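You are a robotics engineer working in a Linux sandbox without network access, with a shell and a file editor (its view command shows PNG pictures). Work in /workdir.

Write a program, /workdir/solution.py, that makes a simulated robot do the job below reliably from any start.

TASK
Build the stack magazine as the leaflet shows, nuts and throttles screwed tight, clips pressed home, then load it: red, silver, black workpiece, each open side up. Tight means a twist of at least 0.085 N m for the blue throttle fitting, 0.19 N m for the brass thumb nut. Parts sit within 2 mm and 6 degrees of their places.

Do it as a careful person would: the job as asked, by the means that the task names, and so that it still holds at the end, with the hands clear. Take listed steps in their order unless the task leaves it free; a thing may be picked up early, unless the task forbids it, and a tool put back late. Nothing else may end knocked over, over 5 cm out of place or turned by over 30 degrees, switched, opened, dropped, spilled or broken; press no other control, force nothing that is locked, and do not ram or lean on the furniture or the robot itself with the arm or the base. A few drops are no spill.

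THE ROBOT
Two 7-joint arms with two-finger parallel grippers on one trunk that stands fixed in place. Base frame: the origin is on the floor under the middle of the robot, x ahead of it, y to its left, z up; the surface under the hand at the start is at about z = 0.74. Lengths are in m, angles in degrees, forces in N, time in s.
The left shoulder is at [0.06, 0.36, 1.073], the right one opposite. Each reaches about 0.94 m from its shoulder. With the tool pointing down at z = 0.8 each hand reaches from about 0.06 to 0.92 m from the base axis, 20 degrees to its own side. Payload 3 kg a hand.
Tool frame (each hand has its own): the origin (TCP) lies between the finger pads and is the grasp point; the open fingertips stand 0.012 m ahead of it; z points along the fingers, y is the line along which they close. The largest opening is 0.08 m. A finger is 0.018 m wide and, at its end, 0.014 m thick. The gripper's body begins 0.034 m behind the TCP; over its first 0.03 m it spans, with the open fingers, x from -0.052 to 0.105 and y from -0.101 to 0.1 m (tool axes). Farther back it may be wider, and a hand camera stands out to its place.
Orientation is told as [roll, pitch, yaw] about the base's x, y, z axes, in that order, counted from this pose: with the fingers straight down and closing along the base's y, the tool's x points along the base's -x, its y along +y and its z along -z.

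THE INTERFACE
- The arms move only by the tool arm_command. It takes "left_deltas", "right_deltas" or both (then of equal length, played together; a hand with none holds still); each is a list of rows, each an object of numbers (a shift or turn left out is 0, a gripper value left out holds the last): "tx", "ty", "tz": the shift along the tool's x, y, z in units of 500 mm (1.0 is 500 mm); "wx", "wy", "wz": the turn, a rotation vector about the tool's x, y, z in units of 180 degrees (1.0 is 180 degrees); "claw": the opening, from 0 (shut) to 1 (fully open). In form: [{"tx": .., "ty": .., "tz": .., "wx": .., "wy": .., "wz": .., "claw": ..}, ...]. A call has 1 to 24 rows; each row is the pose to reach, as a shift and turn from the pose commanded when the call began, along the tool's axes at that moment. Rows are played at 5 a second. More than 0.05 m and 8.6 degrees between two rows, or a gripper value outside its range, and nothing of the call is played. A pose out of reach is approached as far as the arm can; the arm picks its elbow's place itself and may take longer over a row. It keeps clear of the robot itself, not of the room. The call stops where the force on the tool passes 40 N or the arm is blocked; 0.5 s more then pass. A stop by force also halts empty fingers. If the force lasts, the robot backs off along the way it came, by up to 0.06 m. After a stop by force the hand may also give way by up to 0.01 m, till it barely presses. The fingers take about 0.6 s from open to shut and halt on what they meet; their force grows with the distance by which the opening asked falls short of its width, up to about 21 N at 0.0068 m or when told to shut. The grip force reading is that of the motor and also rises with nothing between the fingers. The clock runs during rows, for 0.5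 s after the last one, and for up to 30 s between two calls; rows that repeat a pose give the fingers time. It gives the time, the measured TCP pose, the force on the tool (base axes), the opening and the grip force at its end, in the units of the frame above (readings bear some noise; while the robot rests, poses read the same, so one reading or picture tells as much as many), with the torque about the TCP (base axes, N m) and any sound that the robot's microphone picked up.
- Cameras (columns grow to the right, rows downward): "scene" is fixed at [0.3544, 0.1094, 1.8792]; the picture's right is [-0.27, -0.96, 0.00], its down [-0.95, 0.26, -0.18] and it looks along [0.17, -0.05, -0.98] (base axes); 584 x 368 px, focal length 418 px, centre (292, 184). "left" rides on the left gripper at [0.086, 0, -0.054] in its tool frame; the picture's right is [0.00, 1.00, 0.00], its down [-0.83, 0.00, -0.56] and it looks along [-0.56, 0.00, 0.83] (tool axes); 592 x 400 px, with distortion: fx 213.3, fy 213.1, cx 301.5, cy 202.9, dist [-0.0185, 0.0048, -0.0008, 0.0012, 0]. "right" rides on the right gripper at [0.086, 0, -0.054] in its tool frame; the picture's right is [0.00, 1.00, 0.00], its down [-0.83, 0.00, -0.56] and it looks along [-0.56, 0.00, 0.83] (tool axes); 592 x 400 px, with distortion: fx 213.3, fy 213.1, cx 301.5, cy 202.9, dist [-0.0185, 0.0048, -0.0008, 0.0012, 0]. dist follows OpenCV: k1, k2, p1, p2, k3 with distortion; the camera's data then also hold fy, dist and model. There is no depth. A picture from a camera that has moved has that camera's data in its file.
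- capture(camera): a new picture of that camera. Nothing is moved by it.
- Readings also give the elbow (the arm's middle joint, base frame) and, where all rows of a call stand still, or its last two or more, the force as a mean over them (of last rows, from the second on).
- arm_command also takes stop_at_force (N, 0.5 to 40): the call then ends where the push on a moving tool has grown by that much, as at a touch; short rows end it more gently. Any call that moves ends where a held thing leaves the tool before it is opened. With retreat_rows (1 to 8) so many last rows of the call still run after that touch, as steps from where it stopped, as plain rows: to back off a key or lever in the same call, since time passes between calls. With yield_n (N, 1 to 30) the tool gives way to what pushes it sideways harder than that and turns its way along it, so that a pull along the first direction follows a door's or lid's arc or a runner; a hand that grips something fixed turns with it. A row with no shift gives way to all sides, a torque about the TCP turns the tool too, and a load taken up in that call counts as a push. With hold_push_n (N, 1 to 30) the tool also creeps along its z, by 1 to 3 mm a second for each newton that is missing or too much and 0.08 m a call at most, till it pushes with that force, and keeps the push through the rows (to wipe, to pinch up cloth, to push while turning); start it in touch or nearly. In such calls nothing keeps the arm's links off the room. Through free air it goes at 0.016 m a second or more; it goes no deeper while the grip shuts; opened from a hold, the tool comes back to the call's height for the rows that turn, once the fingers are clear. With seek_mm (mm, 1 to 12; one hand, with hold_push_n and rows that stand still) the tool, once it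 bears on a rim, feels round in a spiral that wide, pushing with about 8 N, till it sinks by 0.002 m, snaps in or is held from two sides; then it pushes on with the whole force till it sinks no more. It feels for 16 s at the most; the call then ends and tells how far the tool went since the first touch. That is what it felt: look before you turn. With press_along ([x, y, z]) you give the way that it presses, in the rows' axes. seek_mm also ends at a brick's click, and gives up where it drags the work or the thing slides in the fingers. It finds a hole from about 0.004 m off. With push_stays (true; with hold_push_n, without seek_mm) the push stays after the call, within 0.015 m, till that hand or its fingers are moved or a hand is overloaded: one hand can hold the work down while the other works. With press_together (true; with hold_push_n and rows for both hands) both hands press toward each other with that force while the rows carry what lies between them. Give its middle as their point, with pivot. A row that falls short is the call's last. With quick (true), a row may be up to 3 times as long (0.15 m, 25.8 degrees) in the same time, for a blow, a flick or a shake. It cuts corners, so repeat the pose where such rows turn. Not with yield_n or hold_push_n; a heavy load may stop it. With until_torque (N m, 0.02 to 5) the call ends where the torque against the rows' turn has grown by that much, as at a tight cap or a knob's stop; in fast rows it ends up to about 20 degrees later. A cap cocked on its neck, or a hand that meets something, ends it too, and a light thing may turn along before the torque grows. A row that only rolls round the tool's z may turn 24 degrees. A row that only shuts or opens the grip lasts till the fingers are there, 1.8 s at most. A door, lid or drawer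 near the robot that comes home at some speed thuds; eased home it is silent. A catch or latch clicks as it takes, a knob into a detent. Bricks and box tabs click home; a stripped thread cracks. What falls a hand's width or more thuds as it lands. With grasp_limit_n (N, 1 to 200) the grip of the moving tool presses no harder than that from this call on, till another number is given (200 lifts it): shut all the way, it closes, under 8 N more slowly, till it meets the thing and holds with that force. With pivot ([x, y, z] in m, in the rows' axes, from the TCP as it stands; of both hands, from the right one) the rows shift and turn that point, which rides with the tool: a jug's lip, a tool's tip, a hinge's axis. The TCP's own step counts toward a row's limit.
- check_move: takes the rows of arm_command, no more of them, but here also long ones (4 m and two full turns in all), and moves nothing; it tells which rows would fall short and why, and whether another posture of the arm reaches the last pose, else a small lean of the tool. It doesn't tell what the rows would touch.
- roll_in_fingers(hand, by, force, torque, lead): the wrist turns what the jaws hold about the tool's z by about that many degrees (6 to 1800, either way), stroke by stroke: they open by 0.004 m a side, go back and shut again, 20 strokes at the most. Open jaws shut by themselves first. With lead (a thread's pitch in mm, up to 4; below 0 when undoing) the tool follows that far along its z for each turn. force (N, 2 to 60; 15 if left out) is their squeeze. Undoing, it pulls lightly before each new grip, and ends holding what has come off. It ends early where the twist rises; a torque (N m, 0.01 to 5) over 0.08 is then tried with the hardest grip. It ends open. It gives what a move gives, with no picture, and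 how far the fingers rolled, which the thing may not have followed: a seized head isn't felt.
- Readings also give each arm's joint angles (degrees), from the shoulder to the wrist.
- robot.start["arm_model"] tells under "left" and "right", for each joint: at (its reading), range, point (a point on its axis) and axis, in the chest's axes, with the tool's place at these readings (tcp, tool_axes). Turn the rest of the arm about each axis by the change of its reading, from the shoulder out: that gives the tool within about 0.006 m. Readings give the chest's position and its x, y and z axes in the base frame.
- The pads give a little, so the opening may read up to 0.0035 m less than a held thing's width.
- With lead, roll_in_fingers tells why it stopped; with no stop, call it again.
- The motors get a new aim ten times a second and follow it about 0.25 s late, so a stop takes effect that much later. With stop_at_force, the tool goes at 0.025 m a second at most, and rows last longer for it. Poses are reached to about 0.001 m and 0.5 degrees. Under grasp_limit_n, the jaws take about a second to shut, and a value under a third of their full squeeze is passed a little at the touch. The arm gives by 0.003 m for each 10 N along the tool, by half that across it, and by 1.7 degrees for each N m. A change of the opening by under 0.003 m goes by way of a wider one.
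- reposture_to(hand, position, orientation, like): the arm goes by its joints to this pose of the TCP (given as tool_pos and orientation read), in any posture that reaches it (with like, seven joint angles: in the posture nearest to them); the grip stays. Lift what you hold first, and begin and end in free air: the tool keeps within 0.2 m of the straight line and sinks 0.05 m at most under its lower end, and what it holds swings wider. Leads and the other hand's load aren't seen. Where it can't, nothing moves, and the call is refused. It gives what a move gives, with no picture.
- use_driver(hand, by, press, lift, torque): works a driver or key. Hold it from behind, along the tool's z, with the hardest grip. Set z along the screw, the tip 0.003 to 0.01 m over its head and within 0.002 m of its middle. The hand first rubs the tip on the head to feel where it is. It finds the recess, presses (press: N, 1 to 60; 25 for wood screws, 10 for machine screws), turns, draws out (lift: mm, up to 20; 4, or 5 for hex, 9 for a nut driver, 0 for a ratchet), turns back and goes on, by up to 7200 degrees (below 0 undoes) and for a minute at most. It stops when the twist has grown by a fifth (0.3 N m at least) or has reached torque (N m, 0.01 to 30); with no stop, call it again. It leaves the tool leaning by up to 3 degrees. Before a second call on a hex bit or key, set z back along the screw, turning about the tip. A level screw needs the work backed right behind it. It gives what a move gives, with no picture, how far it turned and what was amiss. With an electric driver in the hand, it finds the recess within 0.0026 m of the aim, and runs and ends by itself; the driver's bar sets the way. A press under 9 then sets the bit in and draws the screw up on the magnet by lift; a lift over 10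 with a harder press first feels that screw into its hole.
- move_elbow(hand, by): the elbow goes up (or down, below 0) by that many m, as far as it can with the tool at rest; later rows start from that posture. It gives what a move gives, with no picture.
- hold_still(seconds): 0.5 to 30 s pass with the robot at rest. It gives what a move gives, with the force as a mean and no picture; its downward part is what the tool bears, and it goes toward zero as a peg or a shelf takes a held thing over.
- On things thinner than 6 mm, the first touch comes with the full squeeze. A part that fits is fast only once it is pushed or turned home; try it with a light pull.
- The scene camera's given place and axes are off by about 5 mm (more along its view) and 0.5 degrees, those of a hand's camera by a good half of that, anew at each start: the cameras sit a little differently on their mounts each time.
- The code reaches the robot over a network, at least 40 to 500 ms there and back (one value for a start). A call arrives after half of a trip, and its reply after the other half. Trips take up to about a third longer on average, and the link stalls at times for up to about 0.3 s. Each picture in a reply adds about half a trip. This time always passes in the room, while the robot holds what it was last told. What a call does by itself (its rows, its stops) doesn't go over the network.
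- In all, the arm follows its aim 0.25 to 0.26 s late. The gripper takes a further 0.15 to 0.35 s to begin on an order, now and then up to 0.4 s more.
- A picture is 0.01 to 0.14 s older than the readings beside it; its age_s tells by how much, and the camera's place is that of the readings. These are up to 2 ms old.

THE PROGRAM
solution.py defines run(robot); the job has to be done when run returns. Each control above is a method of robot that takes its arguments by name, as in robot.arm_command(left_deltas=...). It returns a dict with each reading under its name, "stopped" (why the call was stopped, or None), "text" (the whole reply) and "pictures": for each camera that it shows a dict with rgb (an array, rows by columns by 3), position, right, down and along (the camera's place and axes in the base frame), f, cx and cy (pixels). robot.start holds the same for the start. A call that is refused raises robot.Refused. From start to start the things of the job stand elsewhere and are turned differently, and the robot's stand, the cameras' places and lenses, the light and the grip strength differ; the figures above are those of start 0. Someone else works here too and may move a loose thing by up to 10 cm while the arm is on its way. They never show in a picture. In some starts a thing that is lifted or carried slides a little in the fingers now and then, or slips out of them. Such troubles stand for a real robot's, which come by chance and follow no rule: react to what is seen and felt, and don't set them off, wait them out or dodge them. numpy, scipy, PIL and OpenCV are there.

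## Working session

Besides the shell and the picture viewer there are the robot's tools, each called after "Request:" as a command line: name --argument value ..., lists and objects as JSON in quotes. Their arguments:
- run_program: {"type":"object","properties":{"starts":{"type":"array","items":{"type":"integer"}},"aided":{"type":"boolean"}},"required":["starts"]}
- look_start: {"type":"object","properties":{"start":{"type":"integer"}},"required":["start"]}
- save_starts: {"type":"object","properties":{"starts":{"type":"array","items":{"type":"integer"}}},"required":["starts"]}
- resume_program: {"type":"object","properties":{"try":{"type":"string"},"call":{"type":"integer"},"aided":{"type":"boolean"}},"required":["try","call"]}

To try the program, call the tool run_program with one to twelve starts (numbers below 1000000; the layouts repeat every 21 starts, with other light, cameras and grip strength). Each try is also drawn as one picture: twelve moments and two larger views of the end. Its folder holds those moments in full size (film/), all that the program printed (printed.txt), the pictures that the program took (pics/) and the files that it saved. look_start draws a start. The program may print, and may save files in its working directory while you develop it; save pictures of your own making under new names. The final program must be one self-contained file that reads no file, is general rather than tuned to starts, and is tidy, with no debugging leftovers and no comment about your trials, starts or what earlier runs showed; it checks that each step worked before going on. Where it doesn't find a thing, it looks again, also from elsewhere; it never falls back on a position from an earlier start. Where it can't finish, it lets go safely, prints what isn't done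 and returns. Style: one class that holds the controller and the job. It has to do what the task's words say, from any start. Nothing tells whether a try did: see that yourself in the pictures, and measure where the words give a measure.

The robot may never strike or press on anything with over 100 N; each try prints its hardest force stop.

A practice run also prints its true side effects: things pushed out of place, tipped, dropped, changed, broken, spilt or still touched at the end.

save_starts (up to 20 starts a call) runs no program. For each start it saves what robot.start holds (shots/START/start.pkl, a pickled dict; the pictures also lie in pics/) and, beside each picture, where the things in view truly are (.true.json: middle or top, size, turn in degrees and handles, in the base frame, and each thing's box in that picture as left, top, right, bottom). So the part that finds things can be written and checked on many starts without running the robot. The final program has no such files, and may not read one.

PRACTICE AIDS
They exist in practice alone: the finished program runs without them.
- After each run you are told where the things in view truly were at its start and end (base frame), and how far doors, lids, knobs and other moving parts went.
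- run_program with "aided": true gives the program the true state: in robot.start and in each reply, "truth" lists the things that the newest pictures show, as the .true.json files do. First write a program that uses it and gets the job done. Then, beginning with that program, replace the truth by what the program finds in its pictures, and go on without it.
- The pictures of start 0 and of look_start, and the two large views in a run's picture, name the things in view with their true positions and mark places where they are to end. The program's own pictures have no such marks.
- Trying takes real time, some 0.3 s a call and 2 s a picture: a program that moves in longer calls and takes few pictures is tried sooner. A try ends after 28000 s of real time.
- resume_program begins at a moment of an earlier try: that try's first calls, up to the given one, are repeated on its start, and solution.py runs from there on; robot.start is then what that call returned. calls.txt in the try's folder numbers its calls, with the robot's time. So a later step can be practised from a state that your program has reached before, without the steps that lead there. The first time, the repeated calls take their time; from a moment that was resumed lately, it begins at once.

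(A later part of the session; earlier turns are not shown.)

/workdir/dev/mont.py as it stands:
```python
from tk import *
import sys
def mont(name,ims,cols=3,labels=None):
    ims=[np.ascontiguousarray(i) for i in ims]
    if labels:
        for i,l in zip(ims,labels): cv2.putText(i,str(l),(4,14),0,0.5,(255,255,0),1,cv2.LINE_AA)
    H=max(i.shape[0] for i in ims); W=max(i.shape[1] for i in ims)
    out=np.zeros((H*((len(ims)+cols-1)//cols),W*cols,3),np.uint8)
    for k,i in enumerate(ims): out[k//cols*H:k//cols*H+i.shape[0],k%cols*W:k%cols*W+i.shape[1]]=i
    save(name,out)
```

```bash
cd /workdir && cat dev/vis0.py && cat dev/dims.py && cat solution.py | tail -80
```

```text
import numpy as np, cv2
from types import SimpleNamespace as NS
from scipy.spatial.transform import Rotation as Rot
MM=1e-3
def pose(p=(0,0,0),R=None,yaw=0):
    T=np.eye(4); T[:3,3]=p; T[:3,:3]=Rot.from_euler('z',yaw,degrees=True).as_matrix() if R is None else R
    return T
def twist(d):
    return pose(d[:3],Rot.from_rotvec(d[3:]).as_matrix())
def apply(T,P): return P@T[:3,:3].T+T[:3,3]
inv=np.linalg.inv
def box(x0,x1,y0,y1,z0,z1,w=1): return NS(kind='box',lo=np.array([x0,y0,z0])*MM,hi=np.array([x1,y1,z1])*MM,w=w)
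def rod(x,y,r,z0,z1,w=1): return NS(kind='rod',axis=2,lo=np.array([x-r,y-r,z0])*MM,hi=np.array([x+r,y+r,z1])*MM,w=w)
def bar(x0,x1,z,r,w=1): return NS(kind='rod',axis=0,lo=np.array([x0,-r,z-r])*MM,hi=np.array([x1,r,z+r])*MM,w=w)
def ring(x,y,z,r,w=1): return NS(kind='ring',axis=2,lo=np.array([x-r,y-r,z])*MM,hi=np.array([x+r,y+r,z])*MM,w=w)
def mark(z,pts,w=1): return NS(kind='mark',pts=np.c_[np.array(pts,float),np.full(len(pts),z)]*MM,w=w)
E3=np.eye(3)
def outline(shape,eye,step):
    """edge samples: point, tangent, facing, weight"""
    out=[]
    def line(a,b,vis,w,tag):
        L=np.linalg.norm(b-a); n=int(L/step+1.37); f=((np.arange(n)+.5)/n)[:,None]
        m=min(.0012/L,.3); f=m+f*(1-2*m)
        out.append((a+f*(b-a),np.tile((b-a)/L,(n,1)),np.full(n,vis*w),np.full(n,tag)))
    for si,s in enumerate(shape):
        if s.kind=='mark':
            for a,b in zip(s.pts,np.roll(s.pts,1,0)): line(a,b,eye[2]>a[2],s.w,si*100)
            continue
        c=(s.lo+s.hi)/2; h=(s.hi-s.lo)/2
        if s.kind=='box':
            for k in range(3):
                i,j=(k+1)%3,(k+2)%3
                for a in(-1,1):
                    for b in(-1,1):
                        m=c+E3[i]*h*a+E3[j]*h*b; d=(eye-m)/np.linalg.norm(eye-m); f1,f2=d[i]*a,d[j]*b
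                        vis=0 if max(f1,f2)<0.0 else (0.4 if min(f1,f2)>0 else 1)
                        if max(f1,f2)<0.06: vis=0
                        line(m-E3[k]*h,m+E3[k]*h,vis,s.w,si*100+k*4+(a+1)+(b+1)//2)
            continue
        k=s.axis; i,j=(k+1)%3,(k+2)%3; r=h[i]; n=max(int(2*np.pi*r/step+.63),12); t=np.arange(n)*2*np.pi/n
        rad=np.outer(np.cos(t),E3[i])+np.outer(np.sin(t),E3[j]); tan=np.cross(E3[k],rad)
        for e in((1,) if s.kind=='ring' else(-1,1)):
            P=c+E3[k]*h*e+r*rad; cap=(eye-P)[:,k]*e>0; side=np.sum((eye-P)*rad,1)>0
            out.append((P,tan,(cap*1. if s.kind=='ring' else np.where(cap&side,.4,cap|side))*s.w,np.full(n,si*100+(e+1)//2)))
        if s.kind=='rod':
            d=eye-c; d[k]=0; D=np.linalg.norm(d); d/=D; cs=min(r/D,1); sn=np.sqrt(1-cs*cs)
            for e in(-1,1):
                m=c+r*(cs*d+e*sn*np.cross(E3[k],d)); line(m-E3[k]*h,m+E3[k]*h,D>1.3*r,s.w,si*100+2)
    return [np.concatenate(x) for x in zip(*out)]
def hidden(shape,eye,P,margin=0.0006):
    D=P-eye; L=np.linalg.norm(D,axis=1); D=D/L[:,None]; D=np.where(np.abs(D)<1e-9,1e-9,D); hid=np.zeros(len(P),bool)
    for s in shape:
        if s.kind not in('box','rod') or getattr(s,'clear',0): continue
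        a=(s.lo+1e-4-eye)/D; b=(s.hi-1e-4-eye)/D; t0=np.minimum(a,b).max(1); t1=np.maximum(a,b).min(1)
        if s.kind=='rod':
            ij=[(s.axis+1)%3,(s.axis+2)%3]; o=(eye-(s.lo+s.hi)/2)[ij]; d=D[:,ij]; r=(s.hi-s.lo)[ij[0]]/2-1e-4
            A=np.sum(d*d,1); B=d@o; q=B*B-A*(o@o-r*r); w=np.sqrt(np.maximum(q,0))
            t0=np.maximum(t0,(-B-w)/A); t1=np.where(q>0,np.minimum(t1,(-B+w)/A),-1)
        hid|=(t1>t0)&(t0<L-margin)&(t1>0)
    return hid
def project(v,Q):
    z=np.maximum(Q[...,2],1e-4); x,y=np.clip(Q[...,0]/z,-3,3),np.clip(Q[...,1]/z,-3,3)
    k1,k2,p1,p2,k3=v.dist; r2=x*x+y*y; g=1+r2*(k1+r2*(k2+r2*k3))
    return np.stack([v.f*(x*g+2*p1*x*y+p2*(r2+2*x*x))+v.cx,v.fy*(y*g+p1*(r2+2*y*y)+2*p2*x*y)+v.cy],-1)
def fingers(gap):
    g=gap*500
    out=[box(-36,33,-101,101,-90,-35.5,0)]
    for s in(-1,1):
        for y0,y1,x,z0,z1 in((-2.5,15.5,10.5,-12,13),(2,22,11.5,-25,-12),(4,28,12.5,-40,-25)):
            a,b=sorted((s*(g+y0),s*(g+y1))); out.append(box(-x,x,a,b,z0,z1,0))
    return out
def edges(v,uv,n,reach,sigma):
    s=np.arange(-reach-1.5,reach+1.51,.5); t=n[:,::-1]*[1,-1]
    prof=0
    for k in(-1,0,1):
        xy=(uv[:,None]+k*t[:,None]+s[None,:,None]*n[:,None]).astype(np.float32)
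        prof=prof+cv2.remap(v.img,xy[...,0],xy[...,1],cv2.INTER_CUBIC,borderMode=cv2.BORDER_REPLICATE)/3
    d=(prof[:,3:]-prof[:,:-3])/1.5; s=(s[3:]+s[:-3])/2
    lum=d.mean(2); g=np.sqrt(lum**2+3*((d-lum[...,None])**2).sum(2))
    g=g/(prof.mean((1,2))[:,None]+.5*v.level)
    c=g[:,1:-1]; peak=(c>=g[:,:-2])&(c>g[:,2:])
    off=s[1:-1]+.25*(g[:,:-2]-g[:,2:])/np.minimum(g[:,:-2]-2*c+g[:,2:],-1e-9)
    sc=np.where(peak,c*np.exp(-.5*(s[1:-1]/sigma)**2),0); k=sc.argmax(1); r=np.arange(len(k))
    ok=sc[r,k]>0
    return np.where(ok,off[r,k],0),np.where(ok,c[r,k],0)
NOM=pose((0.086,0,-0.0537),np.array([[0,-0.8271,-0.5620],[1,0,0],[0,-0.5620,0.8271]]))
NOM[:3,:3]=Rot.from_matrix(NOM[:3,:3]).as_matrix()
R0=np.diag([-1.,1,-1])
def mkview(l,src='cam'):
    p=l['pic']; C=pose(p['position'],Rot.from_matrix(np.array([p['right'],p['down'],p['along']]).T).as_matrix())
    tool=C@inv(NOM)
    if src=='tool': tool=pose(l['pos'],Rot.from_euler('xyz',l['ori'],degrees=True).as_matrix()@R0)
    img=cv2.GaussianBlur(p['rgb'].astype(np.float32),(0,0),.6)
    return NS(hand=l['hand'],tool=tool,img=img,rgb=p['rgb'],level=float(np.median(img)),f=p['f'],fy=p['fy'],cx=p['cx'],cy=p['cy'],dist=p['dist'],gap=l['gap'],tag=l.get('tag'))
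from mont import *
from vis0 import *
import sys
L=pickle.load(open('../runs/004_start0/log.pkl','rb'))
def plate(p):
    t=p['t']; S=[box(-180,180,-48,48,p['b'],t)]
    for u in(p['c1'],p['c2']):
        S+=[box(u-p['cl'],u+p['cl'],-p['ci'],p['ci'],t,p['cf'])]
        for s in(-1,1):
            a,b=sorted((s*p['ci'],s*p['co'])); S+=[box(u-p['cl'],u+p['cl'],a,b,t,p['ch'])]
    S+=[box(p['w0'],p['w1'],-p['ww'],p['ww'],t,p['wh'])]
    for s in(-1,1):
        S+=[rod(p['uc']+s*p['du'],s*p['dv'],p['rs'],t,p['hs'],.5),rod(p['uc']-s*p['du'],s*p['dv'],p['rs'],t,p['hp'],.5),rod(p['ue'],s*p['ve'],p['re'],t,p['he'],.5)]
    return S
M={}
M['plate']=(plate,dict(t=12,b=0.01,c1=-154,c2=-66,cl=7.5,ci=11.3,co=14,cf=20,ch=31,w0=-168,w1=-165.3,ww=8,wh=28,uc=80,du=38,dv=29,rs=3,hs=61,hp=22,ue=165,ve=18,re=2.5,he=21),(0.7,0.075,-90),[16,17,18,19,20,21,22,26,27,28,44,39,38,29,31,30])
M['rail']=(lambda p:[box(-p['l'],p['l'],-p['w'],p['w'],0,p['h']),ring(p['u'],0,p['h'],p['r']),ring(-p['u'],0,p['h'],p['r'])],dict(l=75,w=8,h=27,u=38,r=3.4),(0.74,0.362,-90),[0,1,2,3,4,5])
M['pusher']=(lambda p:[box(p['s'],p['l'],-p['w'],p['w'],0,p['h']),box(-p['l'],p['s'],-p['w'],p['w'],0,p['h2']),ring(p['u'],0,p['h2'],p['r'])],dict(l=48,w=20.5,h=22,h2=14,s=-27,u=-38,r=3.3),(0.678,0.366,-77),[3,4,5,6,7,8,1,2])
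M['stop']=(lambda p:[box(-p['l'],p['l'],-p['w'],p['w'],0,p['h'])]+[rod(0,s*p['v'],p['r'],p['h'],p['h2']) for s in(-1,1)],dict(l=9,w=28,h=25,v=7,r=2,h2=31),(0.839,0.37,-179),[0,1,2])
M['cyl']=(lambda p:[box(-p['a']-p['b'],-p['a']+p['b'],-p['w'],p['w'],0,p['h']),box(p['a']-p['b'],p['a']+p['b'],-p['w'],p['w'],0,p['h']),bar(-p['a']+p['b'],p['a']-p['b'],p['z'],p['r']),bar(p['a']+p['b'],p['e0'],p['z'],p['r2'],.5),box(p['e0'],p['e1'],-p['ew'],p['ew'],p['ez0'],p['ez1']),ring(p['ue'],0,p['ez1'],p['re']),ring(p['a'],0,p['h'],p['rp']),ring(-p['a'],0,p['h'],p['rp'])],dict(a=44,b=11,w=11,h=22,z=11,r=9,r2=3,e0=74,e1=90,ew=7,ez0=8,ez1=14,ue=82,re=3.5,rp=5),(0.555+0.0175*.122,0.32+0.0175,-97),[6,7,8,9,10,11,12,13,14,15])
M['pin']=(lambda p:[rod(0,0,p['r'],p['z'],p['h']),rod(0,0,p['r2'],0,p['z'],.5)],dict(r=7,z=16,h=32,r2=3),(0.505,0.301,0),[6,9,10,11,12,13,14,15])
M['fit']=(lambda p:[rod(0,0,p['r0'],0,p['z0'],.5),rod(0,0,p['r1'],p['z0'],p['z1'],.5),rod(0,0,p['r2'],p['z1'],p['z2']),rod(0,0,p['r3'],p['z2'],p['z3']),ring(0,0,p['z3'],p['r4'])],dict(r0=4.5,z0=7,r1=8.8,z1=20,r2=7.5,z2=32,r3=6.5,z3=35,r4=2.2),(0.623,0.08,0),[18,20,21,22,25,26])
M['fit2']=(M['fit'][0],M['fit'][1],(0.789,-0.08,0),[26,27,28,31,44])
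M['nut']=(lambda p:[rod(0,0,p['r'],p['z'],p['h']),rod(0,0,p['r2'],0,p['z']),ring(0,0,p['h'],p['r3'])],dict(r=12,z=8,h=22,r2=7,r3=3.2),(0.605,0.010,0),[20,21,22,23,24,25,26,31])
M['red']=(lambda p:[rod(0,0,p['r'],0,p['h']),ring(0,0,p['h'],p['r2']),ring(0,0,p['h3'],p['r3']),ring(0,0,p['h3'],p['r4'])],dict(r=20,h=25,r2=17,r3=12,r4=10,h3=24),(0.526,-0.235,0),[29,32,33,34,35,36,37])
M['silver']=(M['red'][0],M['red'][1],(0.713,-0.173,0),[27,28,31,38,39,40])
def tube(p):
    S=[rod(0,0,p['r'],0,p['h']),ring(0,0,p['h'],p['r2'])]; return S
M['tube']=(tube,dict(r=25,h=70,r2=21.5),(0.595,-0.113,0),[23,24,28,29,30,31,34])
M['bridge']=(lambda p:[box(-p['l'],p['l'],-p['w'],p['w'],0,p['t']),rod(0,0,p['r'],p['t'],p['h']),ring(0,0,p['h'],p['r2'])]+[ring(s*p['u'],s*p['v'],p['t'],p['rh']) for s in(-1,1)],dict(l=51,w=39,t=8,r=29,h=20,r2=25.5,u=38,v=29,rh=3.6),(0.843,-0.229,39),[27,39,40,41,42,43])
M['sensor']=(lambda p:[box(-p['l'],p['l'],-p['w'],p['w'],0,p['h']),bar(-p['e'],-p['l'],p['z'],p['r'],.5),mark(p['h'],[(p['a0'],0),(p['a1'],p['aw']),(p['a1'],-p['aw'])])],dict(l=8,w=13,h=24,e=11,z=13,r=5,a0=-5,a1=4,aw=5),(0.591,0.45,12),[7,8])
M['sensor0']=(M['sensor'][0],M['sensor'][1],(0.606,0.382,14),[3,5])
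def holder(p):
    S=[box(p['x0'],p['x1'],-p['w'],p['w'],0,p['t']),bar(-p['bl'],p['bl'],p['z'],p['r'])]
    for s in(-1,1):
        u=s*p['u']; S+=[box(u-p['l'],u+p['l'],-p['rw'],p['rw'],p['z1'],p['z2']),ring(u,0,p['z2']+.5,p['rl'])]
        for q in(-1,1):
            a,b=sorted((q*p['ri'],q*p['ro'])); S+=[box(u-p['l'],u+p['l'],a,b,p['z0'],p['z1'],.5)]
    S+=[ring(p['h1'],0,p['t'],p['r1']),ring(p['h2'],0,p['t'],p['r2']),ring(p['h3'],0,p['t'],p['r2'])]
    return S
M['holder']=(holder,dict(x0=-176,x1=54,w=25,t=14,bl=45,z=26,r=9,u=23,l=6,rw=12,z1=35,z2=44,rl=2,ri=9.2,ro=11.5,z0=21,h1=-70,h2=-110,h3=-150,r1=3.3,r2=5),(0.5425,-0.001,-91),[23,24,25,31,30,20,22])
def solve(names,src,mounts,T,free,sched,verbose=True,fitmount=True):
    V={i:mkview(L[i],src) for n in names for i in M[n][3]}
    keys=[('m',h,k) for h in('left','right') for k in range(6)] if fitmount else []
    for n in names: keys+=[('T',n,k) for k in((0,1,5,2,3,4) if n=='plate' and 'tilt' in free else(0,1,5))]+[('p',n,k) for k in M[n][1] if n in free]
    ix={k:i for i,k in enumerate(keys)}
    for reach,sig in sched:
        A=np.zeros((len(keys),)*2); B=np.zeros(len(keys)); st={}
        for n in names:
            f,p,_,vs=M[n]; S=f(p); step=.004 if n in('plate',) else .0015
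            Sd={k:f({**p,k:p[k]+1e-4}) for k in p} if n in free else {}
            for i in vs:
                v=V[i]; C=v.tool@mounts[v.hand]; X=inv(C)@T[n]; eye=inv(X)[:3,3]
                P,t,w,tag=outline(S,eye,step); Q=apply(X,P); uv=project(v,Q)
                ok=(w>0)&(Q[:,2]>.03)&(uv[:,0]>8)&(uv[:,0]<584)&(uv[:,1]>8)&(uv[:,1]<392)&(Q[:,2]<.25)
                ok&=~hidden(S,eye,P)&~hidden(fingers(v.gap),mounts[v.hand][:3,3],apply(mounts[v.hand],Q))
                if ok.sum()<5: continue
                P,t,w,Q,uv=P[ok],t[ok],w[ok],Q[ok],uv[ok]
                d=project(v,Q+1e-4*t@X[:3,:3].T)-uv; nn=d[:,::-1]*[1,-1]; nn/=np.linalg.norm(nn,axis=1)[:,None]+1e-12
                g=np.stack([np.sum((project(v,Q+1e-5*e)-uv)*nn,1)/1e-5 for e in E3],1)
                r,s=edges(v,uv,nn,reach,sig); w=w*np.minimum(s/.08,1)**2/(1+(r/(.4*sig))**2)
                J=np.zeros((len(r),len(keys))); go=g@X[:3,:3]; Jo=np.c_[go,np.cross(P,go)]; Jm=-np.c_[g,np.cross(Q,g)]
                for k in range(6):
                    if('m',v.hand,k) in ix: J[:,ix['m',v.hand,k]]=Jm[:,k]
                    if('T',n,k) in ix: J[:,ix['T',n,k]]=Jo[:,k]
                for k,S2 in Sd.items():
                    P2=outline(S2,eye,step)[0]
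                    if len(P2)==len(ok): J[:,ix['p',n,k]]=np.sum((P2[ok]-P)*go,1)/1e-7
                A+=J.T@(J*w[:,None]); B+=J.T@(w*r); st[n,i]=(np.sqrt(np.sum(w*r*r)/w.sum()),w.sum())
        x=np.linalg.solve(A+np.diag([3e6 if k[0]=='p' else(1e5 if k[2]<3 else 1e2) for k in keys]),B)
        for h in mounts:
            if fitmount: mounts[h]=mounts[h]@twist(np.array([x[ix['m',h,k]] for k in range(6)]))
        for n in names:
            T[n]=T[n]@twist(np.array([x[ix['T',n,k]] if('T',n,k) in ix else 0 for k in range(6)]))
            if n in free:
                for k in M[n][1]: M[n][1][k]+=x[ix['p',n,k]]*1000
    if verbose:
        for h in mounts: D=inv(NOM)@mounts[h]; print(h,np.round(D[:3,3]*1000,2),np.round(Rot.from_matrix(D[:3,:3]).as_rotvec(degrees=True),3))
        for n in names: print(n,np.round(T[n][:3,3],4),np.round(Rot.from_matrix(T[n][:3,:3]).as_euler('xyz',degrees=True),2),'rms',[round(float(st[n,i][0]),2) for i in M[n][3] if(n,i) in st],{k:round(float(x),1) for k,x in M[n][1].items()} if n in free else'')
    return V
def overlay(v,mount,items,scale=4,crop=True,gain=1.6):
    C=v.tool@mount; U=[]
    for S,T in items:
        X=inv(C)@T; eye=inv(X)[:3,3]; P,t,w,tag=outline(S,eye,.001); Q=apply(X,P)
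        ok=(w>0)&(Q[:,2]>.02)&~hidden(S,eye,P)&~hidden(fingers(v.gap),mount[:3,3],apply(mount,Q)); U.append(project(v,Q[ok]))
    U=np.concatenate(U); U=U[(U[:,0]>0)&(U[:,0]<592)&(U[:,1]>0)&(U[:,1]<400)]
    x0,y0=np.maximum(U.min(0)-10,0).astype(int); x1,y1=(U.max(0)+10).astype(int)
    im=bright(v.rgb,gain)[y0:y1,x0:x1]; sc=min(570/im.shape[1],420/im.shape[0]); im=cv2.resize(im,None,fx=sc,fy=sc,interpolation=cv2.INTER_CUBIC)
    for u in((U-[x0,y0]+.5)*sc-.5): cv2.circle(im,(int(u[0]*16),int(u[1]*16)),12,(255,0,255),-1,cv2.LINE_AA,4)
    return im[::-1,::-1]
for n in M: M[n]=(M[n][0],dict(M[n][1]),)+M[n][2:]
T0={n:pose((*M[n][2][:2],.74),yaw=M[n][2][2]) for n in M}
if __name__=='__main__':
  for src in('tool','cam'):
    mounts={h:NOM.copy() for h in('left','right')}; T=dict(T0)
    names=['plate','rail','pusher','bridge','red']
    solve(names,src,mounts,T,[],[(14,10)]*5+[(8,5)]*5+[(4,2.5)]*3,False)
    V=solve(names,src,mounts,T,names,[(4,2.5)]*4+[(3,1.5)]*4)
  pickle.dump((mounts,T,{n:M[n][1] for n in M}),open('d1.pkl','wb'))
  mont('a',[overlay(V[i],mounts[V[i].hand],[(M[n][0](M[n][1]),T[n])]) for n,i in[('plate',17),('plate',19),('plate',21),('plate',27),('plate',44),('rail',0),('pusher',4),('bridge',42),('red',36)]])
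import numpy as np, cv2, json, pickle, time
from scipy.spatial.transform import Rotation as Rot
R0=np.diag([-1.,1,-1])
def ori(r=0,p=0,y=0): return Rot.from_euler('xyz',[r,p,y],degrees=True).as_matrix()@R0
class B:
    def __init__(s,robot):
        s.r=robot; s.last=robot.start; s.cmd={}; s.n=0
        for h in ('left','right'): s.sync(h)
    def pose(s,h): return np.array(s.last[h+'_tool_pos']),ori(*s.last[h+'_orientation'])
    def sync(s,h): s.cmd[h]=s.pose(h)
    def row(s,h,p,R,claw=None):
        p0,Q=s.cmd[h]
        t=Q.T@(p-p0)/0.5; w=Rot.from_matrix(Q.T@R).as_rotvec()/np.pi
        d=dict(zip(('tx','ty','tz','wx','wy','wz'),map(float,[*t,*w])))
        if claw is not None: d['claw']=float(claw)
        return d
    def play(s,h,poses,claw=None,show=False,**kw):
        for i in range(0,len(poses),24):
            ch=poses[i:i+24]
            s.last=s.r.arm_command(**{h+'_deltas':[s.row(h,p,R,claw) for p,R in ch]},**kw)
            if show: print(s.last['text'])
            if s.last['stopped']:
                print('STOP',s.last['stopped']); s.sync(h); return s.last
            s.cmd[h]=ch[-1]
            if np.linalg.norm(s.pose(h)[0]-ch[-1][0])>0.005 and not kw and i+24>=len(poses):
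                print('SHORT',s.err(h),s.last['text'][-300:]); s.sync(h)
        return s.last
    def move(s,h,p=None,R=None,claw=None,step=0.04,rot=8,hold=0,**kw):
        p0,Q=s.cmd[h]
        p=p0 if p is None else np.array(p,float); R=Q if R is None else R
        w=Rot.from_matrix(R@Q.T).as_rotvec()
        n=int(max(1,np.ceil(np.linalg.norm(p-p0)/step),np.ceil(np.degrees(np.linalg.norm(w))/rot)))
        poses=[(p0+(p-p0)*k/n,Rot.from_rotvec(w*k/n).as_matrix()@Q) for k in range(1,n+1)]
        return s.play(h,poses+[poses[-1]]*hold,claw,**kw)
    def snap(s,cam,name=None):
        r=s.r.capture(camera=cam); s.last={**s.last,**r}
        return r['pictures'][cam]
    def err(s,h):
        p,R=s.pose(h); c,Q=s.cmd[h]
        return np.round((p-c)*1000,2),np.round(Rot.from_matrix(R@Q.T).as_rotvec(degrees=True),2)
CAM=np.array([0.086,0,-0.054])
def stretch(h,p,R):
    S=np.array([0.06,0.36 if h=='left' else -0.36,1.073]); z=R[:,2]
    d=p-0.207*z-S; a=d@z; r=np.linalg.norm(d-a*z)
    return np.hypot(a,r-0.088)
LOG=[]
def shot(b,h,tag):
    r=b.r.capture(camera=h); b.last={**b.last,**r}
    LOG.append(dict(tag=tag,hand=h,pic=r['pictures'][h],pos=b.last[h+'_tool_pos'],ori=b.last[h+'_orientation'],q=b.last[h+'_joint angles'],cmd=b.cmd[h],gap=b.last[h+'_finger_gap'],keys=list(r.keys())))
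    return r['pictures'][h]
def dump(): pickle.dump(LOG,open('log.pkl','wb'))
def both(b,tl,tr):
    n=1; T={'left':tl,'right':tr}
    for h in T: n=max(n,int(np.ceil(np.linalg.norm(np.array(T[h])-b.cmd[h][0])/0.045)))
    rows={h+'_deltas':[b.row(h,b.cmd[h][0]+(np.array(T[h])-b.cmd[h][0])*min(k/n,1),b.cmd[h][1]) for k in range(1,n+2)] for h in T}
    b.last=b.r.arm_command(**rows)
    for h in T: b.cmd[h]=(np.array(T[h]),b.cmd[h][1])
    print(b.last['time'],b.last['stopped'],b.err('left'),b.err('right'))
def run(robot):
    b=B(robot)
    tr={}
    def note():
        for t in b.last.get('truth',[]): tr[(t['name'],tuple(t['centre']))]=t
    note()
    both(b,[*b.cmd['left'][0][:2],1.03],[*b.cmd['right'][0][:2],1.03])
    for x,y in((0.38,0.16),(0.38,0.40),(0.58,0.40),(0.76,0.40),(0.76,0.16),(0.58,0.16)):
        both(b,[x,y,1.03],[x,-y,1.03])
        for h in('left','right'): shot(b,h,'survey'); note()
    pl=[t for t in tr.values() if 'plate' in t['name']][0]; c=np.array(pl['centre'])
    both(b,[0.5,0.42,1.0],[0.5,-0.42,1.0])
    for h,s in(('left',1),('right',-1)):
        for yaw,dx,dy in((0,0.0,0.10),(-75*s,-0.01,0.15),(75*s,-0.01,0.11)):
            p=np.array([c[0]+dx,c[1]+s*dy,0.87]); R=ori(0,0,yaw)
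            while stretch(h,p,R)>0.70: p[0]-=0.01
            b.move(h,p,R,hold=1,step=0.045); shot(b,h,'plate'); note()
        b.move(h,[0.5,0.42*s,1.0],ori(),step=0.045)
    pickle.dump(dict(log=LOG,truth=list(tr.values()),start=robot.start),open('log.pkl','wb'))
```

```bash
cd /workdir/dev && export OMP_NUM_THREADS=1 OPENBLAS_NUM_THREADS=1 && python -c "
from mont import *
D=pickle.load(open('../runs/006_start4/log.pkl','rb'))
L=D['log']
mont('a',[l['pic']['rgb'] for l in L[:12]],3,[(l['hand'][0],np.round(l['pos'][:2],2)) for l in L[:12]])
for t in D['truth']: print(t)
"; ls ../start0/pics ../pics | head -30
```

```text
{'name': 'feeder base plate', 'centre': [0.768, -0.006, 0.771], 'size': [0.36, 0.096, 0.061], 'yaw': -90.0, 'tilt': 0, 'foot_top_z': [0.74, 0.801]}
{'name': 'gold guide rail', 'centre': [0.893, 0.284, 0.753], 'size': [0.15, 0.016, 0.027], 'yaw': -86.0, 'tilt': 0, 'foot_top_z': [0.74, 0.767]}
{'name': 'gold guide rail', 'centre': [0.785, 0.292, 0.753], 'size': [0.15, 0.016, 0.027], 'yaw': -76.0, 'tilt': 0, 'foot_top_z': [0.74, 0.767]}
{'name': 'white pusher', 'centre': [0.647, 0.169, 0.751], 'size': [0.096, 0.041, 0.022], 'yaw': 175.0, 'tilt': 0, 'foot_top_z': [0.74, 0.762]}
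{'name': 'orange link pin', 'centre': [0.682, -0.166, 0.756], 'size': [0.014, 0.014, 0.032], 'yaw': 129.0, 'tilt': 0, 'foot_top_z': [0.74, 0.772]}
{'name': 'red end stop', 'centre': [0.684, 0.041, 0.756], 'size': [0.018, 0.056, 0.031], 'yaw': 17.0, 'tilt': 0, 'foot_top_z': [0.74, 0.771]}
{'name': 'blue tube bridge', 'centre': [0.896, -0.379, 0.75], 'size': [0.102, 0.078, 0.02], 'yaw': 24.0, 'tilt': 0, 'foot_top_z': [0.74, 0.76]}
{'name': 'clear magazine tube', 'centre': [0.711, -0.259, 0.775], 'size': [0.05, 0.05, 0.07], 'yaw': -173.0, 'tilt': 0, 'foot_top_z': [0.74, 0.81]}
{'name': 'red workpiece', 'centre': [0.608, -0.238, 0.752], 'size': [0.04, 0.04, 0.025], 'yaw': 97.0, 'tilt': 0, 'foot_top_z': [0.74, 0.765]}
{'name': 'silver workpiece', 'centre': [0.77, -0.351, 0.752], 'size': [0.04, 0.04, 0.025], 'yaw': -39.0, 'tilt': 0, 'foot_top_z': [0.74, 0.765]}
{'name': 'black workpiece', 'centre': [0.669, -0.371, 0.752], 'size': [0.04, 0.04, 0.025], 'yaw': 173.0, 'tilt': 0, 'foot_top_z': [0.74, 0.765]}
{'name': 'push cylinder', 'centre': [0.523, 0.113, 0.751], 'size': [0.145, 0.022, 0.022], 'yaw': -86.0, 'tilt': 0, 'foot_top_z': [0.74, 0.762]}
{'name': 'blue throttle fitting', 'centre': [0.607, 0.226, 0.757], 'size': [0.018, 0.018, 0.035], 'yaw': -113.0, 'tilt': 0, 'foot_top_z': [0.74, 0.775]}
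{'name': 'blue throttle fitting', 'centre': [0.641, 0.109, 0.757], 'size': [0.018, 0.018, 0.035], 'yaw': -4.0, 'tilt': 0, 'foot_top_z': [0.74, 0.775]}
{'name': 'black reed switch', 'centre': [0.589, -0.072, 0.772], 'size': [0.012, 0.024, 0.023], 'yaw': -90.0, 'tilt': 0, 'foot_top_z': [0.761, 0.784]}
{'name': 'black reed switch', 'centre': [0.589, -0.118, 0.772], 'size': [0.012, 0.024, 0.023], 'yaw': -90.0, 'tilt': 0, 'foot_top_z': [0.761, 0.784]}
../pics:

../start0/pics:
000_left.json
000_left.png
000_right.json
000_right.png
000_scene.json
000_scene.png
```

View /workdir/v/a.png

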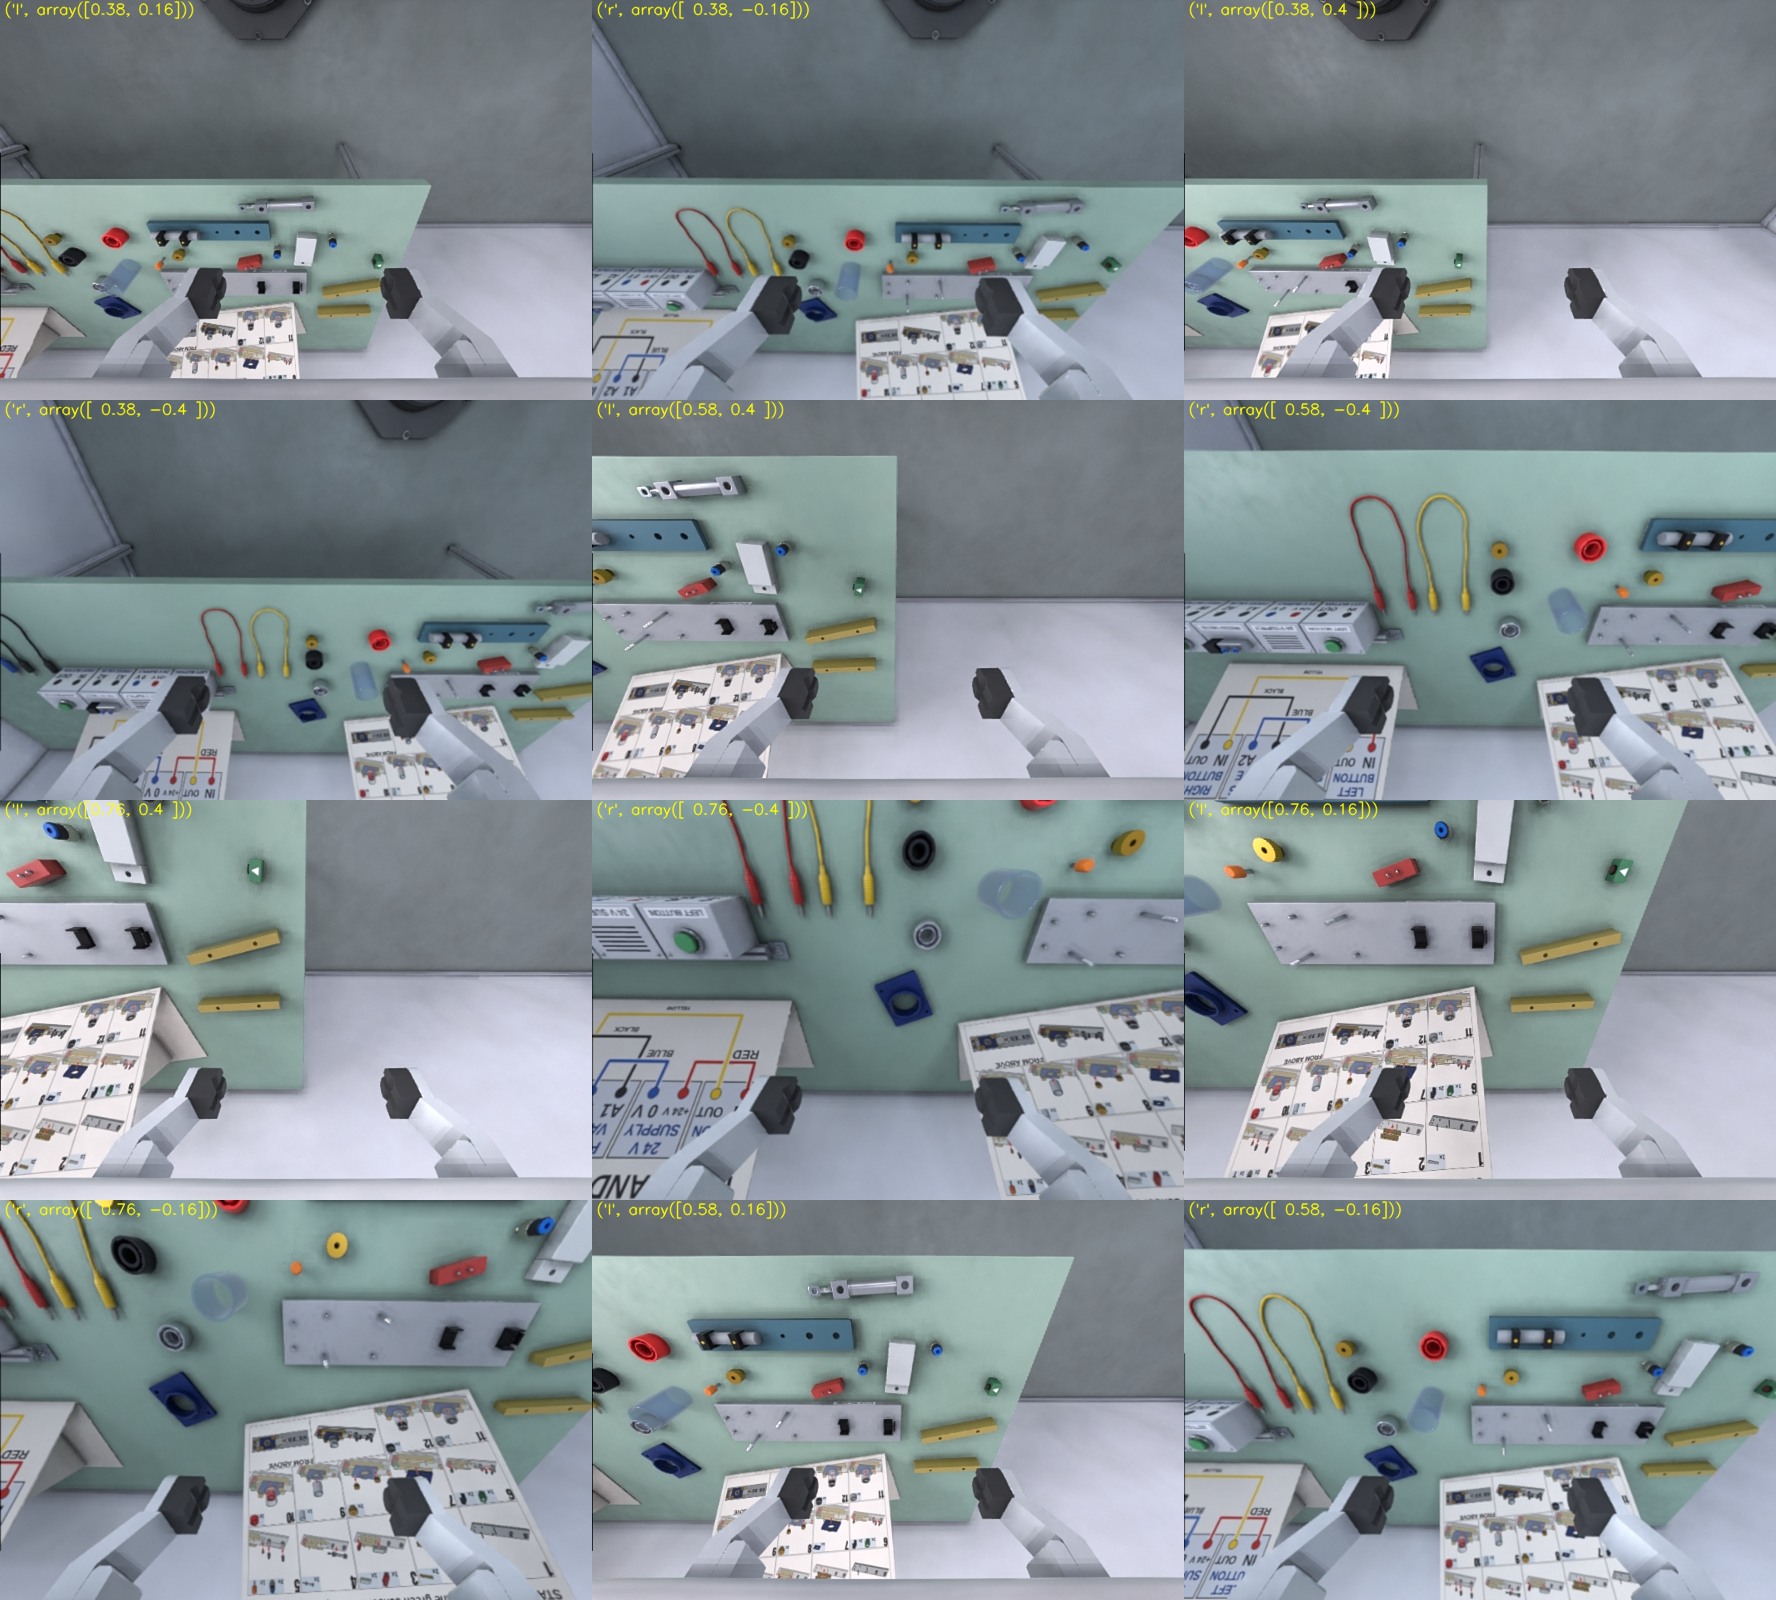

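```bash
cd /workdir/dev && export OMP_NUM_THREADS=1 OPENBLAS_NUM_THREADS=1 && python -c "
from mont import *
ims=[];lab=[]
for k in range(1,13):
    D=pickle.load(open(f'../runs/006_start{k}/log.pkl','rb'))
    L=D['log']
    l=L[10+k%2]
    ims.append(l['pic']['rgb']);lab.append((k,l['hand']))
mont('a',ims,3,lab)
"
```

```text
(no output)
```

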